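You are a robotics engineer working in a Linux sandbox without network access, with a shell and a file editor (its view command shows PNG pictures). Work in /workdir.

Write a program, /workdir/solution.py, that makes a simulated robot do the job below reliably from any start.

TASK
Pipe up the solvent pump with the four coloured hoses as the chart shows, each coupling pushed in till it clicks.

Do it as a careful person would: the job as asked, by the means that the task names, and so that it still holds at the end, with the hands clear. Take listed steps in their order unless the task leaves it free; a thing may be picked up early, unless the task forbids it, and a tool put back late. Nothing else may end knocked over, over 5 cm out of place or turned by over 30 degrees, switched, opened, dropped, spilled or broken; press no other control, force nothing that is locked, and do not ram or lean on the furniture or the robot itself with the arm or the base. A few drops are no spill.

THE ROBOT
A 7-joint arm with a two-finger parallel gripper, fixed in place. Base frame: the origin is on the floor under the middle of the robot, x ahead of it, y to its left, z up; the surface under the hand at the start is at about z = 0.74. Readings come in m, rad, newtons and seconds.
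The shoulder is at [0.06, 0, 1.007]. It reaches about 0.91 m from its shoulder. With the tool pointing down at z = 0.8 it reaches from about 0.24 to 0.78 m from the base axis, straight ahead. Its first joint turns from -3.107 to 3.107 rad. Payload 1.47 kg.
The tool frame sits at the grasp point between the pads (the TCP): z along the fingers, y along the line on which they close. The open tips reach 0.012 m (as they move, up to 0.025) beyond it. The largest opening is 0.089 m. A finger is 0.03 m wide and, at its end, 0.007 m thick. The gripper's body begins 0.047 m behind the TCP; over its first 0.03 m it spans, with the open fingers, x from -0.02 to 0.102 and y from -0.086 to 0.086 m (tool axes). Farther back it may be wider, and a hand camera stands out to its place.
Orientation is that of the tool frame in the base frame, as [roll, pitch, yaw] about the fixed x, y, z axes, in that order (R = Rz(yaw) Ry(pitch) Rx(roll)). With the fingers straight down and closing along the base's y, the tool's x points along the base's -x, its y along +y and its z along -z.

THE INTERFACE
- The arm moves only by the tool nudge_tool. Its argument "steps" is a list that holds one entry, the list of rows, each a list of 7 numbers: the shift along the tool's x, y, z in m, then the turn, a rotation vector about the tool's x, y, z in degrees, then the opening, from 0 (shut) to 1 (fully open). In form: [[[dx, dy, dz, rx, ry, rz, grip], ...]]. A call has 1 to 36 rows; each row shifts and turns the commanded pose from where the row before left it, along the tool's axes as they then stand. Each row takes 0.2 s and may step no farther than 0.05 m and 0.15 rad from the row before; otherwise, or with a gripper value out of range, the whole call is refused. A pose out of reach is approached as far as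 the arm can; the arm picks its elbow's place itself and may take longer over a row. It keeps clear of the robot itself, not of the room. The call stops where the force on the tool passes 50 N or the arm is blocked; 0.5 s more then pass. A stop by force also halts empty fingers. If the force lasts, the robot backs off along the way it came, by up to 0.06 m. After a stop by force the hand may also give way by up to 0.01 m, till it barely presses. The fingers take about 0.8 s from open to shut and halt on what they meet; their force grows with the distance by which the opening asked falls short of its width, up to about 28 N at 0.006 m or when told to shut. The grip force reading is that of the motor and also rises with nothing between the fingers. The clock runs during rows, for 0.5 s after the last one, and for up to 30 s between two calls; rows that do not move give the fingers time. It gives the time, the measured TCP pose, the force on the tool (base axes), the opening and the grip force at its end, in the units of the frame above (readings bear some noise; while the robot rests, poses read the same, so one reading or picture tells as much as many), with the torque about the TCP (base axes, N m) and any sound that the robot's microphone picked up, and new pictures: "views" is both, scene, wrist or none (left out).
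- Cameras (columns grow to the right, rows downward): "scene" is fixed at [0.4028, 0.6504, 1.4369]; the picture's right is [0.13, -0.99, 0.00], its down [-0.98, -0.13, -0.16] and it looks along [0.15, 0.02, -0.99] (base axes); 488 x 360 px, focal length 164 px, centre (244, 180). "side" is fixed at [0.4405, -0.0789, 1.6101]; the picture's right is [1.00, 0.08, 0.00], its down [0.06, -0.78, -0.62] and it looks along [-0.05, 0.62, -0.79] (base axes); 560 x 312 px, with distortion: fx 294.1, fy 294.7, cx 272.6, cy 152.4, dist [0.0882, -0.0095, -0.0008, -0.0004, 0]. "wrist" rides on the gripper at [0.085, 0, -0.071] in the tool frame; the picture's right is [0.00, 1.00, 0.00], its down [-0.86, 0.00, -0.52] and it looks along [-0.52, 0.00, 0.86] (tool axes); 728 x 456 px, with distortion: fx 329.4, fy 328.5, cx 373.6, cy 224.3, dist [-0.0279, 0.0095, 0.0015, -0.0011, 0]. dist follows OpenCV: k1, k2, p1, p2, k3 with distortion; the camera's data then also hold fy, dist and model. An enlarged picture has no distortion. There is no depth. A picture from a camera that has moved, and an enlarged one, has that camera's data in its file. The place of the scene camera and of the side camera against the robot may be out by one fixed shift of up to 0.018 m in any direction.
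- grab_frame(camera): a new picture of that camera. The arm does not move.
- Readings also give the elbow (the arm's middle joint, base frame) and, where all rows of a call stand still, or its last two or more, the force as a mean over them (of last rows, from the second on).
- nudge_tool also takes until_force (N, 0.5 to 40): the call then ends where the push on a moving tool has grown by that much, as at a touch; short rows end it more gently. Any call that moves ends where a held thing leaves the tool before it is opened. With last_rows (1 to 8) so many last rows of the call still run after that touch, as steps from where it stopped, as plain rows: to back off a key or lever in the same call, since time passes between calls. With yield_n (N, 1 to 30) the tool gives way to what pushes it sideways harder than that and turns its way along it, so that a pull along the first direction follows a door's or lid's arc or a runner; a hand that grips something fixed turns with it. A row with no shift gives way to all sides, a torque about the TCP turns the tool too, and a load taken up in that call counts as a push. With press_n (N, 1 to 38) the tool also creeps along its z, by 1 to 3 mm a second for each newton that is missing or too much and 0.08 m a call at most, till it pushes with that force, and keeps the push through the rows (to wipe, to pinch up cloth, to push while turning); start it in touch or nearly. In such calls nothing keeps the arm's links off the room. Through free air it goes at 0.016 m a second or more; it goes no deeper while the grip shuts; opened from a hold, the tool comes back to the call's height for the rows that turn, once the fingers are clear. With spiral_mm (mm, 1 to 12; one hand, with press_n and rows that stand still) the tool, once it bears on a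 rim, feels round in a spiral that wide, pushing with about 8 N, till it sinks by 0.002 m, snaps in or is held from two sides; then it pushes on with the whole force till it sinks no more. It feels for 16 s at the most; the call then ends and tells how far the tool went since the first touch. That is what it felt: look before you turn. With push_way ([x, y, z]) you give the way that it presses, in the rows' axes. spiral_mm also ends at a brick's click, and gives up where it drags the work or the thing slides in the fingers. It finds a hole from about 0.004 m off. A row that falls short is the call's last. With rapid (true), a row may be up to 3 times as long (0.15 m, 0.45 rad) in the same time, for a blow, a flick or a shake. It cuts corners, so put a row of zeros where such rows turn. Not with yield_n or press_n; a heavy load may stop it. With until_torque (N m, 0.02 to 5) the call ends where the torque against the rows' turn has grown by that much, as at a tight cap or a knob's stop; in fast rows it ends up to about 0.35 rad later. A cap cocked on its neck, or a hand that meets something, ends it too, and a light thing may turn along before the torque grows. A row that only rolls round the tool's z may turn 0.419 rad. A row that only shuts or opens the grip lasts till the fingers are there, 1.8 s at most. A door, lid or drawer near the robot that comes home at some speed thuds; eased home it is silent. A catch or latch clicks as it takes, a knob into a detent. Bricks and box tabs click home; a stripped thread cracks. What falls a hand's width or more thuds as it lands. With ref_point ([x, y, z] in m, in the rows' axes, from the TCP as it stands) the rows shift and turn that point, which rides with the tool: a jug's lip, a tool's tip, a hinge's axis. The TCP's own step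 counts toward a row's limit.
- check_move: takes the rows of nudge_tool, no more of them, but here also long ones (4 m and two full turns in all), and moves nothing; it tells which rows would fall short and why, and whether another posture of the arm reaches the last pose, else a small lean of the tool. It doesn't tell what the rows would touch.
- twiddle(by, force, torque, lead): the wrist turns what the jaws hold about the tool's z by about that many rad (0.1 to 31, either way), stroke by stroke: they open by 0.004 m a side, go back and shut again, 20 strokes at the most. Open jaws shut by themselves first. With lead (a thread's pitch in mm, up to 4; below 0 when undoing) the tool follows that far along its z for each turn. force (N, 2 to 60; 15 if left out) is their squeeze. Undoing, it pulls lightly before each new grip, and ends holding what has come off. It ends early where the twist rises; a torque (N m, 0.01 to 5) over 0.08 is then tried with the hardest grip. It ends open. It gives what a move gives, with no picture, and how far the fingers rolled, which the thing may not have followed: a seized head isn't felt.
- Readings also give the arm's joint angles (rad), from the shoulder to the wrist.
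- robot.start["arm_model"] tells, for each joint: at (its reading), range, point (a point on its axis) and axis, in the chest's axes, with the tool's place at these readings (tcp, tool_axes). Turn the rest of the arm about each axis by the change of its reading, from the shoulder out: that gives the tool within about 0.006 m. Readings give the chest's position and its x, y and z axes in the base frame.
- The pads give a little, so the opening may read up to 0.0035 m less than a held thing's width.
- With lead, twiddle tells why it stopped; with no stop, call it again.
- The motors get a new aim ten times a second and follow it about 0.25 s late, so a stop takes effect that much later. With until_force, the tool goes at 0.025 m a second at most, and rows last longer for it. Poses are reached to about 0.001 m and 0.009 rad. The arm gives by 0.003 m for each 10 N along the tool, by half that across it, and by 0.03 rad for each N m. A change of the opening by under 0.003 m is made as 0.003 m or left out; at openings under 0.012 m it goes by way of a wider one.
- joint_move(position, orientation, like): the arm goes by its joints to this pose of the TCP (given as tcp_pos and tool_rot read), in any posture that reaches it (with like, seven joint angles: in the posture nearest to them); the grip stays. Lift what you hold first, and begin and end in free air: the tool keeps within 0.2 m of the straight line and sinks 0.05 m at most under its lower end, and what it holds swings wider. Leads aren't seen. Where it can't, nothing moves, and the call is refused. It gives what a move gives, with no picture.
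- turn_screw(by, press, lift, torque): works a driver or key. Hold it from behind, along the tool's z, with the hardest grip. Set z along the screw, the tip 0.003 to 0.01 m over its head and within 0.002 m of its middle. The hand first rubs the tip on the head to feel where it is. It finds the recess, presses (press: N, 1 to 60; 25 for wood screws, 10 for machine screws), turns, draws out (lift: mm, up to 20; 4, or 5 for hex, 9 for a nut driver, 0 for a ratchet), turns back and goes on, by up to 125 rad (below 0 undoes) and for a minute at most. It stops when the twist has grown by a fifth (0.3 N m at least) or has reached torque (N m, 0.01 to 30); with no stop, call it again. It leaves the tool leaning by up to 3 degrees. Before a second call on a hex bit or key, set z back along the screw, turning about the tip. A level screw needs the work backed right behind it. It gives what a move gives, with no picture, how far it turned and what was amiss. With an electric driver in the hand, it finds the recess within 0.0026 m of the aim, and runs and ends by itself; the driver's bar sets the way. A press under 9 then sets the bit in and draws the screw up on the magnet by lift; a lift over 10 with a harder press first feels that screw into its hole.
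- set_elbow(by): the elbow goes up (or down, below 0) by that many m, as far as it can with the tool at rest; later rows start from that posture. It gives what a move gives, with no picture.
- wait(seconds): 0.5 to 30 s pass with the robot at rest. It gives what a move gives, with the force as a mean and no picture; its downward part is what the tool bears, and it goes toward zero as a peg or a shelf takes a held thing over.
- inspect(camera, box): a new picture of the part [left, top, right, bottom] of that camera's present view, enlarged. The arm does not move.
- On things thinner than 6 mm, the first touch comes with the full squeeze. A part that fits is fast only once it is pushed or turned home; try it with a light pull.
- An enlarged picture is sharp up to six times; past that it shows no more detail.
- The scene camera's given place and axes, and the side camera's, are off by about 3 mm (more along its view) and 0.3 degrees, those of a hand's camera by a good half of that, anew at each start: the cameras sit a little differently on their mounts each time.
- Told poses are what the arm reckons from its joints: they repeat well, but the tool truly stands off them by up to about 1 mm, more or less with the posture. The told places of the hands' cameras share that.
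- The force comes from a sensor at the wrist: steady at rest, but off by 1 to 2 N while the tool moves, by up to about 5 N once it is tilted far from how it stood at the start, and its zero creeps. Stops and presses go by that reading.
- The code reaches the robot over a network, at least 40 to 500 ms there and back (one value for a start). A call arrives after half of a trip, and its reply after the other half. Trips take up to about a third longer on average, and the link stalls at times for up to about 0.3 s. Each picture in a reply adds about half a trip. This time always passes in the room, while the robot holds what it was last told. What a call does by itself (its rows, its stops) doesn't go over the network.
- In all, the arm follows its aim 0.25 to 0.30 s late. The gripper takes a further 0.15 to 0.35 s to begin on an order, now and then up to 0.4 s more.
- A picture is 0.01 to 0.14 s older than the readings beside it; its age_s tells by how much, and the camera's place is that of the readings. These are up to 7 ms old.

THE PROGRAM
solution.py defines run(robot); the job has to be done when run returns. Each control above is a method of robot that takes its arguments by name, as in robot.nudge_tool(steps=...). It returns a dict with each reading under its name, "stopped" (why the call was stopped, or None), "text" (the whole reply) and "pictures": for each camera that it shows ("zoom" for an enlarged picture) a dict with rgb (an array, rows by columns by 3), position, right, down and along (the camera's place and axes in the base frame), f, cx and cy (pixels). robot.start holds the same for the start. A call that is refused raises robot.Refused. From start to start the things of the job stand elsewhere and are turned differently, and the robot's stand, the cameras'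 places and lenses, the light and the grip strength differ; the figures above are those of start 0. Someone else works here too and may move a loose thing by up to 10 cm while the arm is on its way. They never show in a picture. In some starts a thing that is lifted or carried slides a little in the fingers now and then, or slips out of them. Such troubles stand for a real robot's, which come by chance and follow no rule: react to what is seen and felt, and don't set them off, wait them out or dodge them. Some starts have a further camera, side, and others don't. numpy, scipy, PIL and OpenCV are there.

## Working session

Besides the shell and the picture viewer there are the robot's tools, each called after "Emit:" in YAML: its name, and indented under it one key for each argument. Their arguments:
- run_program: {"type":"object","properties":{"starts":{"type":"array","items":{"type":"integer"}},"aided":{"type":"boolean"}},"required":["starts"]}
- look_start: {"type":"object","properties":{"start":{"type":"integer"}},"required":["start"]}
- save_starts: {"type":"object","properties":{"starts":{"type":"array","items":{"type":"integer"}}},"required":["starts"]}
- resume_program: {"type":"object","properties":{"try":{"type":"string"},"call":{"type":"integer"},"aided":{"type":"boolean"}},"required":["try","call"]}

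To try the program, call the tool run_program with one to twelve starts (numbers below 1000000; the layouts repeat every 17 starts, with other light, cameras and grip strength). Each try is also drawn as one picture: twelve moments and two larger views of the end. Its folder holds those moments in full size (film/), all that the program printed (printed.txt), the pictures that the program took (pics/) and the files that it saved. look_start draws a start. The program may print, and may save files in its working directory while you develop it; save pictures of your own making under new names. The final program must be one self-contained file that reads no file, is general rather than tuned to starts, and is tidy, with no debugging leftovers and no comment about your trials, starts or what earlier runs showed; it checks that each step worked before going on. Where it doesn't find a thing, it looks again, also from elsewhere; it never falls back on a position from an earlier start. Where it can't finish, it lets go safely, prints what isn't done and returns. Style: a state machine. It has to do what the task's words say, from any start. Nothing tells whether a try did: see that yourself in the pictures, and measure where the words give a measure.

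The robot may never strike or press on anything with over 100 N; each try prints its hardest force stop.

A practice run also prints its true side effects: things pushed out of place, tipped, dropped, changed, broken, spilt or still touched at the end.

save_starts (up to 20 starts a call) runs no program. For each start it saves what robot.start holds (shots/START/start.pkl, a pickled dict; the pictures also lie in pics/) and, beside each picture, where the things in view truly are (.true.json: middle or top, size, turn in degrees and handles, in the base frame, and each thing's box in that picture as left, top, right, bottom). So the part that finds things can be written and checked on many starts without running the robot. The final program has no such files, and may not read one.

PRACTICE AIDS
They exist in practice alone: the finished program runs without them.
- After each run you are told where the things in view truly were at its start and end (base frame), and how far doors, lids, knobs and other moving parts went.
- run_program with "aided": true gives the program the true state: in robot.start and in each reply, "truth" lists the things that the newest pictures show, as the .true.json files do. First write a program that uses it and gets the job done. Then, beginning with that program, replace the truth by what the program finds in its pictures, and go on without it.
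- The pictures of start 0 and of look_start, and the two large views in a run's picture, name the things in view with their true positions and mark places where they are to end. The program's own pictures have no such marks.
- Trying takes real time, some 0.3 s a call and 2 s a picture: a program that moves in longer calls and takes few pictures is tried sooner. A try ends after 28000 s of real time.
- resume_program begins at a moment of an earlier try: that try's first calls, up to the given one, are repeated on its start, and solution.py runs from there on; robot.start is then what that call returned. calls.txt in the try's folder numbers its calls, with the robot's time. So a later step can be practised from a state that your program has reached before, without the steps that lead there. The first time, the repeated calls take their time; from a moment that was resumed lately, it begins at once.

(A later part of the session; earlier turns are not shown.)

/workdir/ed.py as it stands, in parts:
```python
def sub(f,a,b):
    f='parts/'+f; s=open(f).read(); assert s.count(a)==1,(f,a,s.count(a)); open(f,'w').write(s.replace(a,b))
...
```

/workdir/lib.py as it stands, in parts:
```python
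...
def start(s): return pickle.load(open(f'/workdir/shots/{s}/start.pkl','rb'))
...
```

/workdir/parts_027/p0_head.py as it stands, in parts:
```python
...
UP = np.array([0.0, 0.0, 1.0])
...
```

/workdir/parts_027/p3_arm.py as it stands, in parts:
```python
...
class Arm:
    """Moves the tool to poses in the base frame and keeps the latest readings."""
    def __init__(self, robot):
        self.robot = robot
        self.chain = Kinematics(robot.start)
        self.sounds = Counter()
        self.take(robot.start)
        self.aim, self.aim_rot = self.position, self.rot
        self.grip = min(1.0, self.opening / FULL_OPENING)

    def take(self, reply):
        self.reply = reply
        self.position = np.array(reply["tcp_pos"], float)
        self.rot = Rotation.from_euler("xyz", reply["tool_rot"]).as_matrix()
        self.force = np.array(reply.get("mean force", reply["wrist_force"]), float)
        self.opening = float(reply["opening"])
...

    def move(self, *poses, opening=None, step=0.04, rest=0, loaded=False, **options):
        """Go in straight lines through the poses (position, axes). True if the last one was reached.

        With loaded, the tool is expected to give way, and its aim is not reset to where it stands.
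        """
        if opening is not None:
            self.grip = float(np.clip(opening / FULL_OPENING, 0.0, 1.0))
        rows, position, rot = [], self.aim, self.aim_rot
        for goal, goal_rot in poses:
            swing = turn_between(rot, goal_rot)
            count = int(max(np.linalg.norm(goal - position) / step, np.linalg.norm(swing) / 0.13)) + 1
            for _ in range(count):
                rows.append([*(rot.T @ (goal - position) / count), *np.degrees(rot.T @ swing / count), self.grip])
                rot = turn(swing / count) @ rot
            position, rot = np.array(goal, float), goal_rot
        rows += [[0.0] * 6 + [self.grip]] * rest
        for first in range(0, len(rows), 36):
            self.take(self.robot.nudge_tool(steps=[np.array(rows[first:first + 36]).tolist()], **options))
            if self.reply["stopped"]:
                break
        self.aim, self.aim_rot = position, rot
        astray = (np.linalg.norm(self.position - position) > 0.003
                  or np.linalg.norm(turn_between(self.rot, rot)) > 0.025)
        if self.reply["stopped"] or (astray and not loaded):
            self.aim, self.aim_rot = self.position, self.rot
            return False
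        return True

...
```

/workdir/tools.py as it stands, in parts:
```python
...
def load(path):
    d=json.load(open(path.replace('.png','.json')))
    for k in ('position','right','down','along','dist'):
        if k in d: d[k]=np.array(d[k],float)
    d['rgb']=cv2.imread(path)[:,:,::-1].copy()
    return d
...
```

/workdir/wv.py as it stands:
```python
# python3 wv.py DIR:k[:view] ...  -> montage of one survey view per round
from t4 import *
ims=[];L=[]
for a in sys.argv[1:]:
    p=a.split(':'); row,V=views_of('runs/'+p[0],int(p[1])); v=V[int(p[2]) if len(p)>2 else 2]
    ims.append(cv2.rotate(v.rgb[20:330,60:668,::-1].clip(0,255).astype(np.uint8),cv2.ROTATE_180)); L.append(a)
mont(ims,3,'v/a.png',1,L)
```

Emit:
resume_program:
  try: "027_start113"
  call: 180

```text
start 113: the program ran to its end; ended at 397 s after 6 calls; force stops 0; side effects: sl green b is still touched; picture: runs/028_start113/film.png
truly, at the start (base frame, m): green hose middle [0.245, 0.182, 0.742]; green coupling middle [0.255, 0.289, 0.748], turned -34.0 degrees; green coupling middle [0.339, 0.222, 0.747], turned -34.0 degrees; red hose middle [0.272, 0.313, 0.743]; red coupling middle [0.318, 0.407, 0.747], turned -56.0 degrees; red coupling middle [0.376, 0.321, 0.747], turned -56.0 degrees; blue hose middle [0.524, 0.057, 0.743]; blue coupling middle [0.564, 0.154, 0.747], turned -52.0 degrees; blue coupling middle [0.628, 0.071, 0.747], turned -52.0 degrees; yellow hose middle [0.564, -0.005, 0.745]; yellow coupling middle [0.597, 0.093, 0.747], turned -49.0 degrees; yellow coupling middle [0.667, 0.016, 0.747], turned -49.0 degrees
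truly, at the end (base frame, m): green hose middle [0.312, 0.163, 1.141]; green coupling middle [0.284, 0.187, 0.986], turned 101.0 degrees; green coupling middle [0.359, 0.243, 1.251], turned -29.0 degrees; red hose middle [0.272, 0.313, 0.743]; red coupling middle [0.318, 0.407, 0.747], turned -56.0 degrees; red coupling middle [0.376, 0.321, 0.747], turned -56.0 degrees; blue hose middle [0.524, 0.057, 0.743]; blue coupling middle [0.564, 0.154, 0.747], turned -52.0 degrees; blue coupling middle [0.628, 0.071, 0.747], turned -52.0 degrees; yellow hose middle [0.438, 0.207, 0.757]; yellow coupling middle [0.433, 0.328, 0.77], turned -45.0 degrees; yellow coupling middle [0.56, 0.202, 0.769], turned -45.0 degrees
start [0.3564, 0.236, 1.1077] [2.684, 0.553, -2.321, 1.944, 0.389, 1.599, 2.642] [-0.034, 0.089, 1.2751] 0.0147 None | time: 386.7 tcp_pos: [0.3564, 0.236, 1.1077] tool_rot: [-3.14, -0.005, -2.351] wrist_force: [-0.4, -0.2, -0.8] wrist_torque: [0.05, -0.08, 0.0] openin
every row is in reach
elbow [0.3559, 0.2363, 1.1079] [2.991, 0.433, -2.506, 1.96, 0.248, 1.538, 2.786] [-0.0188, 0.043, 1.2911] 0.0147 None | time: 388.1 tcp_pos: [0.3559, 0.2363, 1.1079] tool_rot: [-3.14, 0.0, -2.354] wrist_force: [-0.6, -0.1, -0.9] wrist_torque: [0.02, -0.09, 0.01] opening
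every row is in reach
up [0.3558, 0.2364, 1.2283] [2.525, 0.401, -2.244, 1.464, 0.333, 1.918, 2.503] [0.0148, 0.0821, 1.2892] 0.0147 None | time: 393.7 tcp_pos: [0.3558, 0.2364, 1.2283] tool_rot: [3.14, 0.002, -2.146] wrist_force: [-0.4, 0.3, -0.8] wrist_torque: [-0.02, -0.07, 0.01] openin
elbow [0.3557, 0.2364, 1.2282] [2.653, 0.347, -2.299, 1.47, 0.274, 1.897, 2.56] [0.019, 0.066, 1.2939] 0.0147 None | time: 394.8 tcp_pos: [0.3557, 0.2364, 1.2282] tool_rot: [3.14, 0.002, -2.146] wrist_force: [-0.6, 0.2, -1.1] wrist_torque: [-0.01, -0.1, 0.01] opening
up [0.3562, 0.2371, 1.2687] [2.541, 0.227, -2.135, 1.236, 0.211, 2.021, 2.564] [0.0529, 0.058, 1.2991] 0.0147 None | time: 397.0 tcp_pos: [0.3562, 0.2371, 1.2687] tool_rot: [3.14, -0.002, -2.077] wrist_force: [-0.5, -0.2, -0.7] wrist_torque: [0.03, -0.09, 0.01] openi
```

```bash
cd /workdir && cat > solution.py <<'E'
import numpy as np
def run(robot):
    def show(n, r): print(n, r['tcp_pos'], r['joint angles'], r.get('elbow'), r['opening'], r['stopped']); return r
    show('start', robot.start)
    up = [[0, 0, -0.02, 0, 0, 0, 0.0]] * 6
    down = [[0, 0, 0.02, 0, 0, 0, 0.0]] * 6
    show('down', robot.nudge_tool(steps=[down], until_force=5))
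    for k in range(4):
        r = show('elbow', robot.set_elbow(by=-0.02))
        print(robot.check_move(steps=[up])['text'])
        r = show('up', robot.nudge_tool(steps=[up[:2]], until_force=5))
        if r['stopped']: break
        r = show('down', robot.nudge_tool(steps=[down[:3]], until_force=5))
        if r['stopped']: break
    for k in range(3):
        r = show('back', robot.nudge_tool(steps=[[[0.02, -0.02, 0, 0, 0, 0, 0.0]] * 2], until_force=5))
        if r['stopped']: break
    show('elbow+', robot.set_elbow(by=0.1))
    show('up', robot.nudge_tool(steps=[up], until_force=5))
E
```

```text
(no output)
```

Emit:
resume_program:
  try: "027_start113"
  call: 180

```text
start 113: the program ran to its end; ended at 433 s after 22 calls; force stops 0; side effects: sl green b is still touched; picture: runs/029_start113/film.png
truly, at the start (base frame, m): green hose middle [0.245, 0.182, 0.742]; green coupling middle [0.255, 0.289, 0.748], turned -34.0 degrees; green coupling middle [0.339, 0.222, 0.747], turned -34.0 degrees; red hose middle [0.272, 0.313, 0.743]; red coupling middle [0.318, 0.407, 0.747], turned -56.0 degrees; red coupling middle [0.376, 0.321, 0.747], turned -56.0 degrees; blue hose middle [0.524, 0.057, 0.743]; blue coupling middle [0.564, 0.154, 0.747], turned -52.0 degrees; blue coupling middle [0.628, 0.071, 0.747], turned -52.0 degrees; yellow hose middle [0.564, -0.005, 0.745]; yellow coupling middle [0.597, 0.093, 0.747], turned -49.0 degrees; yellow coupling middle [0.667, 0.016, 0.747], turned -49.0 degrees
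truly, at the end (base frame, m): green hose middle [0.295, 0.008, 0.9]; green coupling middle [0.28, 0.037, 0.743], turned 83.0 degrees; green coupling middle [0.36, 0.071, 1.011], turned -45.0 degrees; red hose middle [0.272, 0.313, 0.743]; red coupling middle [0.318, 0.407, 0.747], turned -56.0 degrees; red coupling middle [0.376, 0.321, 0.747], turned -56.0 degrees; blue hose middle [0.524, 0.057, 0.743]; blue coupling middle [0.564, 0.154, 0.747], turned -52.0 degrees; blue coupling middle [0.628, 0.071, 0.747], turned -52.0 degrees; yellow hose middle [0.438, 0.207, 0.757]; yellow coupling middle [0.433, 0.328, 0.77], turned -45.0 degrees; yellow coupling middle [0.56, 0.202, 0.769], turned -45.0 degrees
start [0.3564, 0.236, 1.1077] [2.684, 0.553, -2.321, 1.944, 0.389, 1.599, 2.642] [-0.034, 0.089, 1.2751] 0.0147 None
down [0.3562, 0.2362, 0.988] [2.751, 0.553, -2.244, 2.281, 0.449, 1.258, 2.641] [-0.041, 0.086, 1.274] 0.0147 None
elbow [0.3562, 0.2361, 0.9883] [2.752, 0.553, -2.244, 2.281, 0.449, 1.26, 2.641] [-0.041, 0.086, 1.274] 0.0147 None
every row is in reach
up [0.3558, 0.236, 1.0284] [2.749, 0.569, -2.292, 2.183, 0.428, 1.375, 2.644] [-0.0439, 0.0859, 1.2731] 0.0147 None
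down [0.3557, 0.2365, 0.968] [2.751, 0.539, -2.217, 2.327, 0.457, 1.199, 2.642] [-0.0381, 0.0859, 1.2749] 0.0147 None
elbow [0.3556, 0.2365, 0.9681] [2.752, 0.539, -2.217, 2.327, 0.459, 1.199, 2.642] [-0.0381, 0.0859, 1.2749] 0.0147 None
every row is in reach
up [0.3561, 0.2361, 1.0082] [2.752, 0.564, -2.271, 2.236, 0.438, 1.316, 2.641] [-0.0429, 0.0861, 1.273] 0.0147 None
down [0.356, 0.2363, 0.9483] [2.723, 0.534, -2.168, 2.365, 0.483, 1.145, 2.628] [-0.035, 0.0899, 1.274] 0.0147 None
elbow [0.356, 0.2364, 0.9483] [2.723, 0.534, -2.168, 2.365, 0.483, 1.145, 2.628] [-0.035, 0.0899, 1.274] 0.0147 None
every row is in reach
up [0.3564, 0.2362, 0.988] [2.747, 0.555, -2.241, 2.281, 0.45, 1.26, 2.639] [-0.0411, 0.0868, 1.273] 0.0147 None
down [0.356, 0.2359, 0.9282] [2.693, 0.522, -2.117, 2.402, 0.506, 1.087, 2.618] [-0.0311, 0.094, 1.275] 0.0147 None
elbow [0.3559, 0.2359, 0.928] [2.693, 0.524, -2.117, 2.403, 0.506, 1.087, 2.618] [-0.031, 0.094, 1.274] 0.0147 None
every row is in reach
up [0.356, 0.2358, 0.9684] [2.754, 0.538, -2.222, 2.327, 0.456, 1.199, 2.642] [-0.0381, 0.085, 1.2751] 0.0147 None
down [0.356, 0.2363, 0.9082] [2.663, 0.499, -2.059, 2.435, 0.522, 1.025, 2.616] [-0.024, 0.0959, 1.2761] 0.0147 None
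back [0.3557, 0.1794, 0.9079] [2.712, 0.567, -2.225, 2.539, 0.522, 1.038, 2.478] [-0.042, 0.092, 1.2711] 0.0147 None
back [0.356, 0.1234, 0.9081] [2.77, 0.586, -2.414, 2.621, 0.449, 1.028, 2.382] [-0.0479, 0.079, 1.273] 0.0147 None
back [0.3559, 0.067, 0.908] [2.709, 0.621, -2.512, 2.674, 0.407, 1.033, 2.243] [-0.051, 0.085, 1.2702] 0.0147 None
elbow+ [0.3556, 0.0665, 0.908] [2.829, 0.581, -2.625, 2.683, 0.323, 1.007, 2.311] [-0.0489, 0.062, 1.2772] 0.0147 None
up [0.3554, 0.0664, 1.0287] [2.779, 0.684, -2.702, 2.395, 0.272, 1.391, 2.297] [-0.0709, 0.0741, 1.264] 0.0147 None
```

```bash
cd /workdir && cat > solution.py <<'E'
import numpy as np
def run(robot):
    def show(n, r): print(n, r['tcp_pos'], r['joint angles'], r.get('elbow'), r['opening'], r['stopped']); return r
    show('start', robot.start)
    rng = np.random.default_rng(0)
    r = robot.start
    try:
        r = show('jm', robot.joint_move(position=[0.3476, 0.2276, 0.9881], orientation=[3.142, 0.0, -2.281], like=[2.775, 0.599, -2.279, 2.316, 0.464, 1.276, 2.539]))
    except robot.Refused as e: print('refused', e)
    for k in range(40):
        d = [rng.uniform(-.03, .03), rng.uniform(-.03, .03), rng.uniform(-.01, .01), 0, 0, rng.uniform(-3, 3), 0.0]
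        r = show('a', robot.nudge_tool(steps=[[d] * 2], **({'until_force': 5} if k % 2 else {})))
        if r['stopped']: break
        r = show('b', robot.nudge_tool(steps=[[[-x for x in d]] * 2]))
        if r['stopped']: break
    if r['stopped']:
        show('retry', robot.nudge_tool(steps=[[[0, 0, -0.02, 0, 0, 0, 0.0]] * 3], until_force=5))
        show('elbow+', robot.set_elbow(by=0.1))
        show('up', robot.nudge_tool(steps=[[[0, 0, -0.02, 0, 0, 0, 0.0]] * 3], until_force=5))
E
```

```text
(no output)
```

Emit:
resume_program:
  try: "027_start113"
  call: 180

```text
start 113: the program ran to its end; ended at 509 s after 81 calls; force stops 0; side effects: sl green b is still touched; picture: runs/030_start113/film.png
truly, at the start (base frame, m): green hose middle [0.245, 0.182, 0.742]; green coupling middle [0.255, 0.289, 0.748], turned -34.0 degrees; green coupling middle [0.339, 0.222, 0.747], turned -34.0 degrees; red hose middle [0.272, 0.313, 0.743]; red coupling middle [0.318, 0.407, 0.747], turned -56.0 degrees; red coupling middle [0.376, 0.321, 0.747], turned -56.0 degrees; blue hose middle [0.524, 0.057, 0.743]; blue coupling middle [0.564, 0.154, 0.747], turned -52.0 degrees; blue coupling middle [0.628, 0.071, 0.747], turned -52.0 degrees; yellow hose middle [0.564, -0.005, 0.745]; yellow coupling middle [0.597, 0.093, 0.747], turned -49.0 degrees; yellow coupling middle [0.667, 0.016, 0.747], turned -49.0 degrees
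truly, at the end (base frame, m): green hose middle [0.278, 0.207, 0.974]; green coupling middle [0.261, 0.273, 0.831], turned 78.0 degrees; green coupling middle [0.345, 0.247, 1.091], turned -45.0 degrees; red hose middle [0.272, 0.313, 0.743]; red coupling middle [0.318, 0.407, 0.747], turned -56.0 degrees; red coupling middle [0.376, 0.321, 0.747], turned -56.0 degrees; blue hose middle [0.524, 0.057, 0.743]; blue coupling middle [0.564, 0.154, 0.747], turned -52.0 degrees; blue coupling middle [0.628, 0.071, 0.747], turned -52.0 degrees; yellow hose middle [0.438, 0.207, 0.757]; yellow coupling middle [0.433, 0.328, 0.77], turned -45.0 degrees; yellow coupling middle [0.56, 0.202, 0.769], turned -45.0 degrees
 [0.02, 0.275, 1.1131] 0.0147 None
a [0.3519, 0.1696, 1.0943] [1.833, 1.321, -2.391, 2.009, 0.901, 2.136, 1.784] [0.023, 0.2742, 1.1169] 0.0147 None
b [0.3463, 0.242, 1.1083] [1.843, 1.332, -2.381, 1.845, 1.009, 2.234, 2.051] [0.0211, 0.275, 1.1129] 0.0147 None
a [0.3653, 0.2491, 1.0899] [1.82, 1.358, -2.334, 1.855, 1.061, 2.196, 2.08] [0.028, 0.279, 1.1051] 0.0147 None
b [0.3461, 0.2419, 1.1081] [1.847, 1.33, -2.379, 1.85, 1.009, 2.229, 2.056] [0.0202, 0.2749, 1.114] 0.0147 None
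a [0.389, 0.2416, 1.093] [1.773, 1.3, -2.288, 1.806, 1.058, 2.157, 2.005] [0.0439, 0.275, 1.119] 0.0147 None
b [0.3458, 0.2408, 1.1084] [1.845, 1.337, -2.386, 1.854, 1.009, 2.231, 2.044] [0.02, 0.2761, 1.1119] 0.0147 None
a [0.3957, 0.2545, 1.1053] [1.735, 1.279, -2.288, 1.723, 1.084, 2.187, 2.112] [0.055, 0.274, 1.124] 0.0147 None
b [0.3459, 0.2412, 1.1079] [1.845, 1.339, -2.384, 1.854, 1.009, 2.232, 2.053] [0.02, 0.2759, 1.112] 0.0147 None
a [0.315, 0.2205, 1.116] [1.906, 1.351, -2.452, 1.925, 0.925, 2.251, 1.983] [0.0, 0.273, 1.1099] 0.0147 None
b [0.3457, 0.2418, 1.1082] [1.85, 1.335, -2.382, 1.854, 1.009, 2.227, 2.049] [0.0191, 0.2751, 1.1121] 0.0147 None
a [0.3076, 0.2246, 1.0902] [1.95, 1.421, -2.436, 2.016, 0.951, 2.231, 1.979] [-0.0131, 0.2759, 1.09] 0.0147 None
b [0.3464, 0.2424, 1.1082] [1.85, 1.33, -2.379, 1.848, 1.005, 2.225, 2.054] [0.0191, 0.275, 1.1139] 0.0147 None
a [0.3338, 0.245, 1.0941] [1.906, 1.37, -2.379, 1.918, 1.005, 2.21, 1.988] [0.002, 0.2761, 1.1029] 0.0147 None
b [0.3458, 0.2424, 1.1081] [1.855, 1.332, -2.379, 1.852, 1.005, 2.222, 2.056] [0.0182, 0.2752, 1.1132] 0.0147 None
a [0.32, 0.285, 1.1263] [1.874, 1.335, -2.417, 1.744, 1.058, 2.316, 2.246] [0.011, 0.273, 1.114] 0.0147 None
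b [0.344, 0.2415, 1.1078] [1.852, 1.339, -2.384, 1.855, 1.004, 2.231, 2.053] [0.018, 0.2751, 1.112] 0.0147 None
a [0.3232, 0.2766, 1.1282] [1.888, 1.312, -2.409, 1.758, 1.03, 2.286, 2.14] [0.0079, 0.271, 1.1198] 0.0147 None
b [0.3445, 0.2415, 1.108] [1.847, 1.342, -2.388, 1.855, 1.009, 2.232, 2.047] [0.0191, 0.2761, 1.1111] 0.0147 None
a [0.3679, 0.2911, 1.1168] [1.785, 1.293, -2.327, 1.672, 1.117, 2.248, 2.241] [0.0392, 0.2739, 1.1221] 0.0147 None
b [0.343, 0.2424, 1.1077] [1.848, 1.347, -2.391, 1.859, 1.011, 2.238, 2.051] [0.0178, 0.2759, 1.109] 0.0147 None
a [0.3391, 0.1737, 1.0937] [1.866, 1.342, -2.41, 2.03, 0.89, 2.15, 1.789] [0.0129, 0.275, 1.111] 0.0147 None
b [0.3406, 0.2431, 1.1082] [1.855, 1.344, -2.391, 1.857, 1.005, 2.239, 2.053] [0.016, 0.276, 1.11] 0.0147 None
```

```bash
cd /workdir && head -8 runs/030_start113/printed.txt | cut -c1-400
```

```text
start [0.3558, 0.2363, 1.1079] [2.684, 0.555, -2.321, 1.944, 0.391, 1.599, 2.644] [-0.034, 0.089, 1.2751] 0.0147 None
refused it found no way there; nothing moved
a [0.3651, 0.2056, 1.127] [2.62, 0.574, -2.367, 1.913, 0.387, 1.655, 2.461] [-0.032, 0.095, 1.273] 0.0147 None
b [0.3542, 0.2363, 1.1085] [2.672, 0.569, -2.32, 1.946, 0.403, 1.606, 2.639] [-0.037, 0.0919, 1.273] 0.0147 None
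a [0.2929, 0.2452, 1.1039] [2.902, 0.682, -2.445, 2.063, 0.417, 1.635, 2.763] [-0.0809, 0.0689, 1.2599] 0.0147 None
b [0.3542, 0.2347, 1.108] [2.709, 0.553, -2.34, 1.953, 0.384, 1.593, 2.656] [-0.0359, 0.086, 1.275] 0.0147 None
a [0.3128, 0.2668, 1.0957] [2.831, 0.618, -2.342, 2.016, 0.422, 1.583, 2.642] [-0.062, 0.079, 1.267] 0.0147 None
b [0.3557, 0.2369, 1.1085] [2.674, 0.565, -2.318, 1.944, 0.401, 1.599, 2.635] [-0.036, 0.092, 1.273] 0.0147 None
```

```bash
cd /workdir && (cat parts/p0_head.py parts/p3_arm.py; cat <<'E'
def run(robot):
    import pickle
    s0 = pickle.load(open('/workdir/shots/11/start.pkl', 'rb'))
    robot.start = {**s0, **robot.start}
    arm = Arm(robot); arm.grip = 0.0
    def show(n): print(n, arm.position, arm.joints, arm.reply['stopped'], flush=True)
    rng = np.random.default_rng(1)
    R = lambda y: Rotation.from_euler('xyz', [np.pi, 0, y]).as_matrix()
    for k in range(30):
        d = rng.uniform(-0.02, 0.02, 3) * [1, 1, 0] * (k > 0)
        arm.move((np.array([0.3361, 0.2153, 0.83]) + d, R(-2.17)), step=0.02, until_force=8); show('down')
        if 'blocked' in str(arm.reply['stopped']): break
        arm.move((np.array([0.356, 0.236, 1.11]) + d, R(-2.356)), step=0.02, until_force=8); show('up')
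        if 'blocked' in str(arm.reply['stopped']): break
    else: return
    arm.move((arm.position + 0.05 * UP, arm.rot), until_force=5); show('retry')
    arm.take(robot.set_elbow(by=0.1)); show('elbow'); arm.aim, arm.aim_rot = arm.position, arm.rot
    arm.move((arm.position + 0.05 * UP, arm.rot), until_force=5); show('retry')
E
) > solution.py
```

```text
(no output)
```

Emit:
resume_program:
  try: "027_start113"
  call: 179

```text
start 113: the program ran to its end; ended at 563 s after 20 calls; force stops 0; side effects: sl green b is still touched; picture: runs/031_start113/film.png
truly, at the start (base frame, m): green hose middle [0.245, 0.182, 0.742]; green coupling middle [0.255, 0.289, 0.748], turned -34.0 degrees; green coupling middle [0.339, 0.222, 0.747], turned -34.0 degrees; red hose middle [0.272, 0.313, 0.743]; red coupling middle [0.318, 0.407, 0.747], turned -56.0 degrees; red coupling middle [0.376, 0.321, 0.747], turned -56.0 degrees; blue hose middle [0.524, 0.057, 0.743]; blue coupling middle [0.564, 0.154, 0.747], turned -52.0 degrees; blue coupling middle [0.628, 0.071, 0.747], turned -52.0 degrees; yellow hose middle [0.564, -0.005, 0.745]; yellow coupling middle [0.597, 0.093, 0.747], turned -49.0 degrees; yellow coupling middle [0.667, 0.016, 0.747], turned -49.0 degrees
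truly, at the end (base frame, m): green hose middle [0.29, 0.176, 1.048]; green coupling middle [0.266, 0.206, 0.892], turned 90.0 degrees; green coupling middle [0.352, 0.239, 1.165], turned -44.0 degrees; red hose middle [0.272, 0.313, 0.743]; red coupling middle [0.318, 0.407, 0.747], turned -56.0 degrees; red coupling middle [0.376, 0.321, 0.747], turned -56.0 degrees; blue hose middle [0.524, 0.057, 0.743]; blue coupling middle [0.564, 0.154, 0.747], turned -52.0 degrees; blue coupling middle [0.628, 0.071, 0.747], turned -52.0 degrees; yellow hose middle [0.438, 0.207, 0.757]; yellow coupling middle [0.433, 0.328, 0.77], turned -45.0 degrees; yellow coupling middle [0.56, 0.202, 0.769], turned -45.0 degrees
down [0.3365 0.215  0.8297] [ 2.641  0.384 -1.939  2.627  0.55   0.737  2.424] None
up [0.3559 0.2358 1.1098] [ 2.663  0.565 -2.314  1.937  0.401  1.609  2.637] None
down [0.353  0.2074 0.8293] [ 2.519  0.37  -1.869  2.595  0.543  0.74   2.379] None
up [0.3739 0.2284 1.1102] [ 2.559  0.557 -2.265  1.909  0.421  1.611  2.583] None
down [0.3493 0.2117 0.8298] [ 2.553  0.363 -1.887  2.601  0.534  0.733  2.405] None
up [0.3686 0.2321 1.1101] [ 2.571  0.569 -2.269  1.915  0.428  1.614  2.587] None
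down [0.3166 0.2254 0.8301] [ 2.7    0.466 -1.929  2.648  0.639  0.775  2.417] None
up [0.3371 0.2461 1.1103] [ 2.777  0.572 -2.365  1.965  0.389  1.602  2.691] None
down [0.329  0.2264 0.8299] [ 2.604  0.449 -1.864  2.611  0.628  0.778  2.402] None
up [0.3487 0.2473 1.1099] [ 2.697  0.56  -2.309  1.934  0.401  1.606  2.674] None
down [0.3341 0.2001 0.8297] [ 2.646  0.435 -1.967  2.655  0.597  0.763  2.353] None
up [0.3536 0.2212 1.1098] [ 2.702  0.579 -2.37   1.97   0.386  1.607  2.615] None
down [0.3242 0.2054 0.8298] [ 2.684  0.473 -1.967  2.669  0.635  0.777  2.361] None
up [0.3435 0.2269 1.1103] [ 2.763  0.583 -2.4    1.984  0.38   1.607  2.641] None
down [0.3266 0.2154 0.83  ] [ 2.684  0.424 -1.958  2.646  0.59   0.756  2.41 ] None
up [0.3471 0.2355 1.1104] [ 2.74   0.565 -2.361  1.96   0.379  1.602  2.663] None
down [0.3481 0.2341 1.0825] [ 2.735  0.599 -2.346  2.053  0.415  1.532  2.616] stopped in row 2: the arm was blocked (arm near the robot's body); the commanded pose is now the measured one
retry [0.3476 0.2338 1.1329] [ 2.651  0.588 -2.34   1.885  0.414  1.677  2.606] None
elbow [0.3478 0.2338 1.1326] [ 2.899  0.476 -2.468  1.897  0.291  1.623  2.728] None
retry [0.3478 0.234  1.1825] [ 2.663  0.496 -2.354  1.698  0.354  1.791  2.663] None
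```

```bash
cd /workdir && python3 - <<'E'
from ed import *
sub('parts/p3_arm.py','''    def move(self, *poses, opening=None, step=0.04, rest=0, loaded=False, **options):
        """Go in straight lines through the poses (position, axes). True if the last one was reached.

        With loaded, the tool is expected to give way, and its aim is not reset to where it stands.
''','''    def move(self, *poses, opening=None, step=0.04, rest=0, loaded=False, retries=3, **options):
        """Go in straight lines through the poses (position, axes). True if the last one was reached.

        With loaded, the tool is expected to give way, and its aim is not reset to where it stands.
        If the arm is blocked by the robot's own stand, it raises its elbow and goes on.
''')
sub('parts/p3_arm.py','''            self.aim, self.aim_rot = self.position, self.rot
            return False
        return True

    def set_opening''','''            self.aim, self.aim_rot = self.position, self.rot
            if retries and "blocked" in str(self.reply["stopped"]):
                self.take(self.robot.set_elbow(by=0.1))
                return self.move(*poses, step=step, rest=rest, loaded=loaded, retries=retries - 1, **options)
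            return False
        return True

    def set_opening''')
E
(cat parts/p0_head.py parts/p3_arm.py; cat <<'E'
def run(robot):
    import pickle
    s0 = pickle.load(open('/workdir/shots/11/start.pkl', 'rb'))
    robot.start = {**s0, **robot.start}
    arm = Arm(robot); arm.grip = 0.0
    t = arm.take
    def take(r): t(r); print('   ', arm.position, arm.joints, r['stopped'], flush=True)
    arm.take = take
    rng = np.random.default_rng(1)
    R = lambda y: Rotation.from_euler('xyz', [np.pi, 0, y]).as_matrix()
    for k in range(24):
        d = rng.uniform(-0.02, 0.02, 3) * [1, 1, 0] * (k > 0)
        print(arm.move((np.array([0.3361, 0.2153, 0.83]) + d, R(-2.17)), step=0.02, until_force=8))
        print(arm.move((np.array([0.356, 0.236, 1.11]) + d, R(-2.356)), step=0.02, until_force=8))
E
) > solution.py; grep -E '#(8|9|10|1[1-9]|20) |take_hose|move_hose|heard|stopped|choose' runs/027_start264/log.txt | sed -n 12,70p | cut -c1-260
```

```text
[337 t760 r1109] take_hose: from 0.02 open 0.0044 z 49.0 path [[-145, -55, 51], [-194, -44, 101], [-194, -44, 330], [-70, -20, 330], [-70, -20, 200], [-120, -20, 170], [-180, -20, 110], [-200, -20, 60], [-205, -20, 29]] -> move_hose
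[345 t798 r1192] move_hose: 
[362 t832 r1236] survey: #9 yellow[-169, -40, 14]h0p-34 blue[-60, -128, 7]h-8p2 | in [1, 4, 6, 7] gaps [np.float64(-2.5), np.float64(-1.1), np.float64(-1.7), np.float64(-1.8)] shows [0.9, 0.8, 1.0, 0.9]
[362 t832 r1236] choose: y5gr:1.7 bfe:4.0 yfe:6.5
[424 t967 r1466] survey: #10 blue[-61, -127, 8]h-8p2 | in [1, 4, 5, 6, 7] gaps [np.float64(-1.6), np.float64(0.1), np.float64(-0.9), np.float64(-1.0), np.float64(-1.0)] shows [0.8, 0.8, 1.0, 1.0, 1.0]
[424 t967 r1466] choose: ypu:-3.5 bfe:4.0
[429 t994 r1487] take_hose: from 0.02 open 0.004 z 88.3 path [[-66, -17, 89], [-90, -24, 101], [-90, -24, 117], [-117, -44, 117], [-117, -44, 29]] -> move_hose
[433 t1005 r1510] move_hose: 
      call 436 nudge_tool stopped: stopped in row 2: the force on the tool changed by as much a [1.4, -0.1, -2.9]
      call 438 nudge_tool stopped: stopped in row 1: the force on the tool changed by as much a [1.3, 0.2, -3.7]
      call 440 nudge_tool stopped: stopped in row 1: the force on the tool changed by as much a [2.2, -0.9, -4.3]
      call 442 nudge_tool stopped: stopped in row 2: the force on the tool changed by as much a [2.3, 0.1, -7.4]
      call 444 heard pop
[458 t1052 r1590] survey: #11 yellow[-101, -102, 9]h10p-6 yellow[-55, 1, 11]h68p-23 blue[-60, -128, 7]h-8p2 | in [1, 4, 6, 7] gaps [np.float64(-2.7), np.float64(-1.1), np.float64(-1.9), np.float64(-2.0)] shows [0.9, 0.9, 1.0, 1.0]
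[458 t1052 r1590] choose: bfe:4.0 y2gr:5.0 yfe:10.0
      call 462 nudge_tool stopped: stopped in row 4: the force on the tool changed by as much a [-0.1, -0.1, 0.7]
[464 t1073 r1607] take_hose: from 0.02 open 0.0048 z 25.6 path [[-187, -91, 25], [-232, -111, 75], [-232, -111, 330], [-60, 130, 330], [-60, 130, 200], [-110, 130, 170], [-170, 130, 110], [-190, 130, 60], [-195, 130, 29]] -> move_hose
[472 t1118 r1693] move_hose: 
[492 t1157 r1728] survey: #12 yellow[-101, -100, 9]h12p-6 yellow[-68, 7, 12]h79p-23 blue[-117, 25, 8]h-47p3 blue[-46, 133, 9]h-36p2 | in [1, 4, 6, 7] gaps [np.float64(-1.0), np.float64(-0.1), np.float64(-0.8), np.float64(-1.0)] shows [0.9, 1.0, 1.0, 0.9]
[492 t1157 r1728] choose: y2gr:0.2 y5gr:1.4 bfe:1.5 yfe:7.0
[541 t1273 r1914] survey: #13 blue[-116, 25, 8]h-45p-1 blue[-45, 132, 8]h-39p2 | in [1, 2, 4, 6, 7] gaps [np.float64(-1.9), np.float64(-1.9), np.float64(-0.7), np.float64(-1.4), np.float64(-1.5)] shows [0.8, 1.0, 0.9, 1.0, 1.0]
[541 t1273 r1914] choose: ypu:-3.0 bfe:4.5
[553 t1303 r1945] take_hose: from 0.02 open 0.004 z 66.5 path [[-81, 162, 68], [-58, 151, 80], [-58, 151, 91], [-144, -12, 91], [-144, -12, 29]] -> move_hose
[557 t1315 r1980] move_hose: 
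[581 t1356 r2042] survey: #14 blue[-116, 29, 9]h-44p3 blue[-31, 151, 8]h-23p4 | in [1, 2, 4, 6, 7] gaps [np.float64(-1.1), np.float64(-0.1), np.float64(-0.2), np.float64(-1.0), np.float64(-1.2)] shows [0.9, 1.0, 1.0, 1.0, 1.0]
[581 t1356 r2043] choose: ypu:-2.5 bfe:1.5
[590 t1382 r2072] take_hose: from 0.02 open 0.0024 z 42.0 path [[-137, 66, 43], [-113, 59, 55], [-113, 59, 96], [-165, -8, 96], [-165, -8, 29]] -> move_hose
      call 593 nudge_tool stopped: stopped in row 8: the force on the tool changed by as much a [3.3, 1.9, -1.6]
[594 t1393 r2102] move_hose: 
[607 t1418 r2138] survey: #15 blue[-116, 28, 8]h-45p0 blue[-29, 154, 8]h-22p2 | in [1, 2, 4, 6, 7] gaps [np.float64(-1.9), np.float64(-0.5), np.float64(-0.7), np.float64(-1.2), np.float64(-1.3)] shows [0.8, 1.0, 1.0, 1.0, 1.0]
[607 t1418 r2138] choose: ypu:-2.0 bfe:1.5
[614 t1438 r2159] take_hose: from 0.02 open 0.004 z 46.4 path [[-143, 95, 48], [-118, 96, 60], [-118, 96, 88], [-184, -18, 88], [-184, -18, 29]] -> move_hose
      call 617 nudge_tool stopped: stopped in row 17: the force on the tool changed by as much  [4.4, 3.7, -1.8]
[618 t1456 r2213] move_hose: 
[631 t1480 r2252] survey: #16 blue[-116, 31, 8]h-49p3 blue[-20, 164, 7]h-18p1 | in [1, 2, 4, 6, 7] gaps [np.float64(-2.0), np.float64(-0.0), np.float64(-0.8), np.float64(-1.3), np.float64(-1.4)] shows [0.8, 1.0, 0.9, 1.0, 1.0]
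[631 t1480 r2252] choose: ypu:-1.5 bfe:1.5
[643 t1510 r2280] take_hose: from 0.02 open 0.004 z 39.9 path [[-133, 119, 41], [-111, 107, 53], [-111, 107, 91], [-203, -47, 91], [-204, -48, 29]] -> move_hose
      call 646 nudge_tool stopped: stopped in row 23: the force on the tool changed by as much  [4.7, 3.7, -1.4]
[647 t1532 r2334] move_hose: 
[664 t1565 r2391] survey: #17 blue[-113, 37, 9]h-46p2 blue[-22, 165, 8]h-18p2 | in [1, 2, 4, 6, 7] gaps [np.float64(-0.7), np.float64(1.7), np.float64(-0.4), np.float64(-1.6), np.float64(-1.9)] shows [0.9, 1.0, 0.9, 1.0, 1.0]
[664 t1565 r2391] choose: ypu:-1.0 b3gr:-0.4 bfe:5.5
[672 t1602 r2421] take_hose: from 0.02 open 0.0044 z 78.6 path [[-135, 112, 80], [-123, 134, 92], [-123, 134, 92], [-136, -45, 92], [-136, -45, 29]] -> move_hose
[676 t1617 r2455] move_hose: 
      call 679 nudge_tool stopped: stopped in row 4: the force on the tool changed by as much a [0.4, 1.2, -3.0]
      call 681 nudge_tool stopped: stopped in row 1: the force on the tool changed by as much a [0.6, 1.2, -3.7]
      call 683 heard pop
      call 689 heard thud, thud, thud
[700 t1667 r2543] survey: #18 blue[-115, 13, 9]h-54p1 blue[-21, 164, 8]h-19p3 | in [1, 2, 4, 6, 7] gaps [np.float64(-1.5), 0.0, np.float64(-0.3), np.float64(-0.9), np.float64(-1.1)] shows [0.9, 0.1, 1.0, 1.0, 1.0]
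[717 t1696 r2579] survey: #19 blue[-115, 14, 8]h-53p2 blue[-21, 164, 7]h-18p2 | in [1, 4, 6, 7] gaps [np.float64(-1.1), np.float64(-0.3), np.float64(-0.9), np.float64(-1.1)] shows [0.9, 1.0, 1.0, 0.9]
[717 t1696 r2579] choose: yfe:1.0 bfe:1.5
      call 741 nudge_tool stopped: stopped in row 4: the force on the tool changed by as much a [-0.6, 0.1, 0.9]
[743 t1749 r2630] take_hose: from 0.02 open 0.0044 z 25.8 path [[-176, 159, 25], [-220, 184, 75], [-220, 184, 330], [-70, -20, 330], [-70, -20, 200], [-120, -20, 170], [-180, -20, 110], [-200, -20, 60], [-205, -20, 29]] -> move_hose
[751 t1793 r2720] move_hose: 
[768 t1826 r2761] survey: #20 blue[-71, 43, 9]h2p-3 blue[-67, -88, 8]h-4p2 | in [1, 4, 6, 7] gaps [np.float64(-1.4), np.float64(-0.4), np.float64(-0.9), np.float64(-1.1)] shows [0.8, 1.0, 1.0, 1.0]
[768 t1826 r2761] choose: b3gr:-1.1 b0gr:-0.4 yfe:1.0 bfe:6.0
[821 t1950 r2944] choose: b0gr:-6.0 bpu:-4.0 yfe:1.0
[865 t2034 r3051] choose: yfe:1.0
[905 t2103 r3129] choose: yfe:1.0
[935 t2155 r3188] choose: yfe:1.0Traceback (most recent call last):
  File "<stdin>", line 2, in <module>
  File "/workdir/ed.py", line 2, in sub
    f='parts/'+f; s=open(f).read(); assert s.count(a)==1,(f,a,s.count(a)); open(f,'w').write(s.replace(a,b))
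                    ~~~~^^^
FileNotFoundError: [Errno 2] No such file or directory: 'parts/parts/p3_arm.py'
```

Emit:
resume_program:
  try: "027_start113"
  call: 179

```text
start 113: the program ran to its end; ended at 620 s after 48 calls; force stops 0; side effects: sl green b is still touched; picture: runs/032_start113/film.png
truly, at the start (base frame, m): green hose middle [0.245, 0.182, 0.742]; green coupling middle [0.255, 0.289, 0.748], turned -34.0 degrees; green coupling middle [0.339, 0.222, 0.747], turned -34.0 degrees; red hose middle [0.272, 0.313, 0.743]; red coupling middle [0.318, 0.407, 0.747], turned -56.0 degrees; red coupling middle [0.376, 0.321, 0.747], turned -56.0 degrees; blue hose middle [0.524, 0.057, 0.743]; blue coupling middle [0.564, 0.154, 0.747], turned -52.0 degrees; blue coupling middle [0.628, 0.071, 0.747], turned -52.0 degrees; yellow hose middle [0.564, -0.005, 0.745]; yellow coupling middle [0.597, 0.093, 0.747], turned -49.0 degrees; yellow coupling middle [0.667, 0.016, 0.747], turned -49.0 degrees
truly, at the end (base frame, m): green hose middle [0.279, 0.166, 0.879]; green coupling middle [0.272, 0.244, 0.76], turned 60.0 degrees; green coupling middle [0.344, 0.22, 0.992], turned -41.0 degrees; red hose middle [0.271, 0.314, 0.743]; red coupling middle [0.318, 0.407, 0.747], turned -56.0 degrees; red coupling middle [0.376, 0.321, 0.747], turned -56.0 degrees; blue hose middle [0.524, 0.057, 0.743]; blue coupling middle [0.564, 0.154, 0.747], turned -52.0 degrees; blue coupling middle [0.628, 0.071, 0.747], turned -52.0 degrees; yellow hose middle [0.438, 0.207, 0.757]; yellow coupling middle [0.433, 0.328, 0.77], turned -45.0 degrees; yellow coupling middle [0.56, 0.202, 0.769], turned -45.0 degrees
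087] [ 2.808  0.641 -2.354  2.304  0.449  1.347  2.525] stopped in row 1: the arm was blocked (arm near the robot's body); the commanded pose is now the measured one
False
    [0.3403 0.2149 1.0085] [ 2.808  0.641 -2.354  2.304  0.449  1.347  2.524] stopped in row 1: the arm was blocked (arm near the robot's body); the commanded pose is now the measured one
False
    [0.3403 0.215  1.0086] [ 2.808  0.641 -2.354  2.304  0.449  1.347  2.524] stopped in row 1: the arm was blocked (arm near the robot's body); the commanded pose is now the measured one
False
    [0.3403 0.2149 1.0085] [ 2.806  0.642 -2.353  2.304  0.45   1.347  2.524] stopped in row 1: the arm was blocked (arm near the robot's body); the commanded pose is now the measured one
False
    [0.3404 0.215  1.0086] [ 2.805  0.642 -2.353  2.304  0.45   1.347  2.522] stopped in row 1: the arm was blocked (arm near the robot's body); the commanded pose is now the measured one
False
    [0.3403 0.215  1.0085] [ 2.805  0.642 -2.353  2.304  0.45   1.347  2.522] stopped in row 1: the arm was blocked (arm near the robot's body); the commanded pose is now the measured one
False
    [0.3404 0.215  1.0085] [ 2.803  0.642 -2.351  2.304  0.452  1.347  2.522] stopped in row 1: the arm was blocked (arm near the robot's body); the commanded pose is now the measured one
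False
    [0.3403 0.215  1.0084] [ 2.803  0.642 -2.351  2.304  0.452  1.347  2.522] stopped in row 1: the arm was blocked (arm near the robot's body); the commanded pose is now the measured one
False
    [0.3403 0.215  1.0084] [ 2.803  0.642 -2.351  2.304  0.452  1.347  2.522] stopped in row 1: the arm was blocked (arm near the robot's body); the commanded pose is now the measured one
False
    [0.3403 0.215  1.0083] [ 2.803  0.644 -2.351  2.304  0.452  1.347  2.522] stopped in row 1: the arm was blocked (arm near the robot's body); the commanded pose is now the measured one
False
    [0.3405 0.215  1.0084] [ 2.801  0.644 -2.349  2.304  0.454  1.347  2.52 ] stopped in row 1: the arm was blocked (arm near the robot's body); the commanded pose is now the measured one
False
    [0.3404 0.215  1.0082] [ 2.8    0.644 -2.349  2.304  0.454  1.347  2.52 ] stopped in row 1: the arm was blocked (arm near the robot's body); the commanded pose is now the measured one
False
    [0.3404 0.215  1.0083] [ 2.8    0.644 -2.349  2.304  0.454  1.347  2.52 ] stopped in row 1: the arm was blocked (arm near the robot's body); the commanded pose is now the measured one
False
```

```bash
cd /workdir && grep -A3 -B1 blocked runs/032_start113/printed.txt | cut -c1-150; grep -c False runs/032_start113/printed.txt; python3 wv.py 027_start264:3 027_start264:8 027_start264:9 027_start264:10 027_start264:11 027_start264:12 027_start264:13 027_start264:14 027_start264:15 027_start264:16 027_start264:17 027_start264:18
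```

```text
True
    [0.3402 0.2151 1.0092] [ 2.819  0.635 -2.361  2.304  0.442  1.346  2.531] stopped in row 11: the arm was blocked (arm near the robot's body); the 
False
    [0.3401 0.2152 1.0092] [ 2.819  0.635 -2.361  2.304  0.442  1.346  2.531] stopped in row 1: the arm was blocked (arm near the robot's body); the c
False
    [0.3402 0.2152 1.0092] [ 2.817  0.635 -2.361  2.304  0.443  1.346  2.531] stopped in row 1: the arm was blocked (arm near the robot's body); the c
False
    [0.3401 0.2151 1.0091] [ 2.817  0.635 -2.361  2.304  0.443  1.346  2.531] stopped in row 1: the arm was blocked (arm near the robot's body); the c
False
    [0.3402 0.2152 1.0091] [ 2.815  0.637 -2.36   2.304  0.443  1.346  2.529] stopped in row 1: the arm was blocked (arm near the robot's body); the c
False
    [0.3401 0.2151 1.0091] [ 2.817  0.637 -2.36   2.304  0.443  1.346  2.529] stopped in row 1: the arm was blocked (arm near the robot's body); the c
False
    [0.3402 0.2152 1.009 ] [ 2.815  0.637 -2.36   2.304  0.445  1.346  2.529] stopped in row 1: the arm was blocked (arm near the robot's body); the c
False
    [0.3401 0.2151 1.009 ] [ 2.815  0.637 -2.36   2.304  0.445  1.346  2.529] stopped in row 1: the arm was blocked (arm near the robot's body); the c
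False
    [0.3402 0.2152 1.009 ] [ 2.813  0.637 -2.358  2.304  0.445  1.346  2.527] stopped in row 1: the arm was blocked (arm near the robot's body); the c
False
    [0.3402 0.2151 1.0089] [ 2.813  0.637 -2.358  2.304  0.445  1.346  2.527] stopped in row 1: the arm was blocked (arm near the robot's body); the c
False
    [0.3402 0.2152 1.0089] [ 2.813  0.637 -2.358  2.304  0.445  1.346  2.527] stopped in row 1: the arm was blocked (arm near the robot's body); the c
False
    [0.3402 0.2151 1.0088] [ 2.812  0.639 -2.358  2.304  0.447  1.346  2.527] stopped in row 1: the arm was blocked (arm near the robot's body); the c
False
    [0.3402 0.2152 1.0089] [ 2.812  0.639 -2.358  2.304  0.447  1.346  2.527] stopped in row 1: the arm was blocked (arm near the robot's body); the c
False
    [0.3402 0.2151 1.0087] [ 2.812  0.639 -2.356  2.304  0.447  1.346  2.525] stopped in row 1: the arm was blocked (arm near the robot's body); the c
False
    [0.3403 0.2152 1.0088] [ 2.81   0.639 -2.356  2.304  0.447  1.347  2.525] stopped in row 1: the arm was blocked (arm near the robot's body); the c
False
    [0.3402 0.2149 1.0086] [ 2.808  0.641 -2.354  2.304  0.449  1.347  2.525] stopped in row 1: the arm was blocked (arm near the robot's body); the c
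False
    [0.3403 0.215  1.0087] [ 2.808  0.641 -2.354  2.304  0.449  1.347  2.525] stopped in row 1: the arm was blocked (arm near the robot's body); the c
False
    [0.3403 0.2149 1.0085] [ 2.808  0.641 -2.354  2.304  0.449  1.347  2.524] stopped in row 1: the arm was blocked (arm near the robot's body); the c
False
    [0.3403 0.215  1.0086] [ 2.808  0.641 -2.354  2.304  0.449  1.347  2.524] stopped in row 1: the arm was blocked (arm near the robot's body); the c
False
    [0.3403 0.2149 1.0085] [ 2.806  0.642 -2.353  2.304  0.45   1.347  2.524] stopped in row 1: the arm was blocked (arm near the robot's body); the c
False
    [0.3404 0.215  1.0086] [ 2.805  0.642 -2.353  2.304  0.45   1.347  2.522] stopped in row 1: the arm was blocked (arm near the robot's body); the c
False
    [0.3403 0.215  1.0085] [ 2.805  0.642 -2.353  2.304  0.45   1.347  2.522] stopped in row 1: the arm was blocked (arm near the robot's body); the c
False
    [0.3404 0.215  1.0085] [ 2.803  0.642 -2.351  2.304  0.452  1.347  2.522] stopped in row 1: the arm was blocked (arm near the robot's body); the c
False
    [0.3403 0.215  1.0084] [ 2.803  0.642 -2.351  2.304  0.452  1.347  2.522] stopped in row 1: the arm was blocked (arm near the robot's body); the c
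False
    [0.3403 0.215  1.0084] [ 2.803  0.642 -2.351  2.304  0.452  1.347  2.522] stopped in row 1: the arm was blocked (arm near the robot's body); the c
False
    [0.3403 0.215  1.0083] [ 2.803  0.644 -2.351  2.304  0.452  1.347  2.522] stopped in row 1: the arm was blocked (arm near the robot's body); the c
False
    [0.3405 0.215  1.0084] [ 2.801  0.644 -2.349  2.304  0.454  1.347  2.52 ] stopped in row 1: the arm was blocked (arm near the robot's body); the c
False
    [0.3404 0.215  1.0082] [ 2.8    0.644 -2.349  2.304  0.454  1.347  2.52 ] stopped in row 1: the arm was blocked (arm near the robot's body); the c
False
    [0.3404 0.215  1.0083] [ 2.8    0.644 -2.349  2.304  0.454  1.347  2.52 ] stopped in row 1: the arm was blocked (arm near the robot's body); the c
False
29
```

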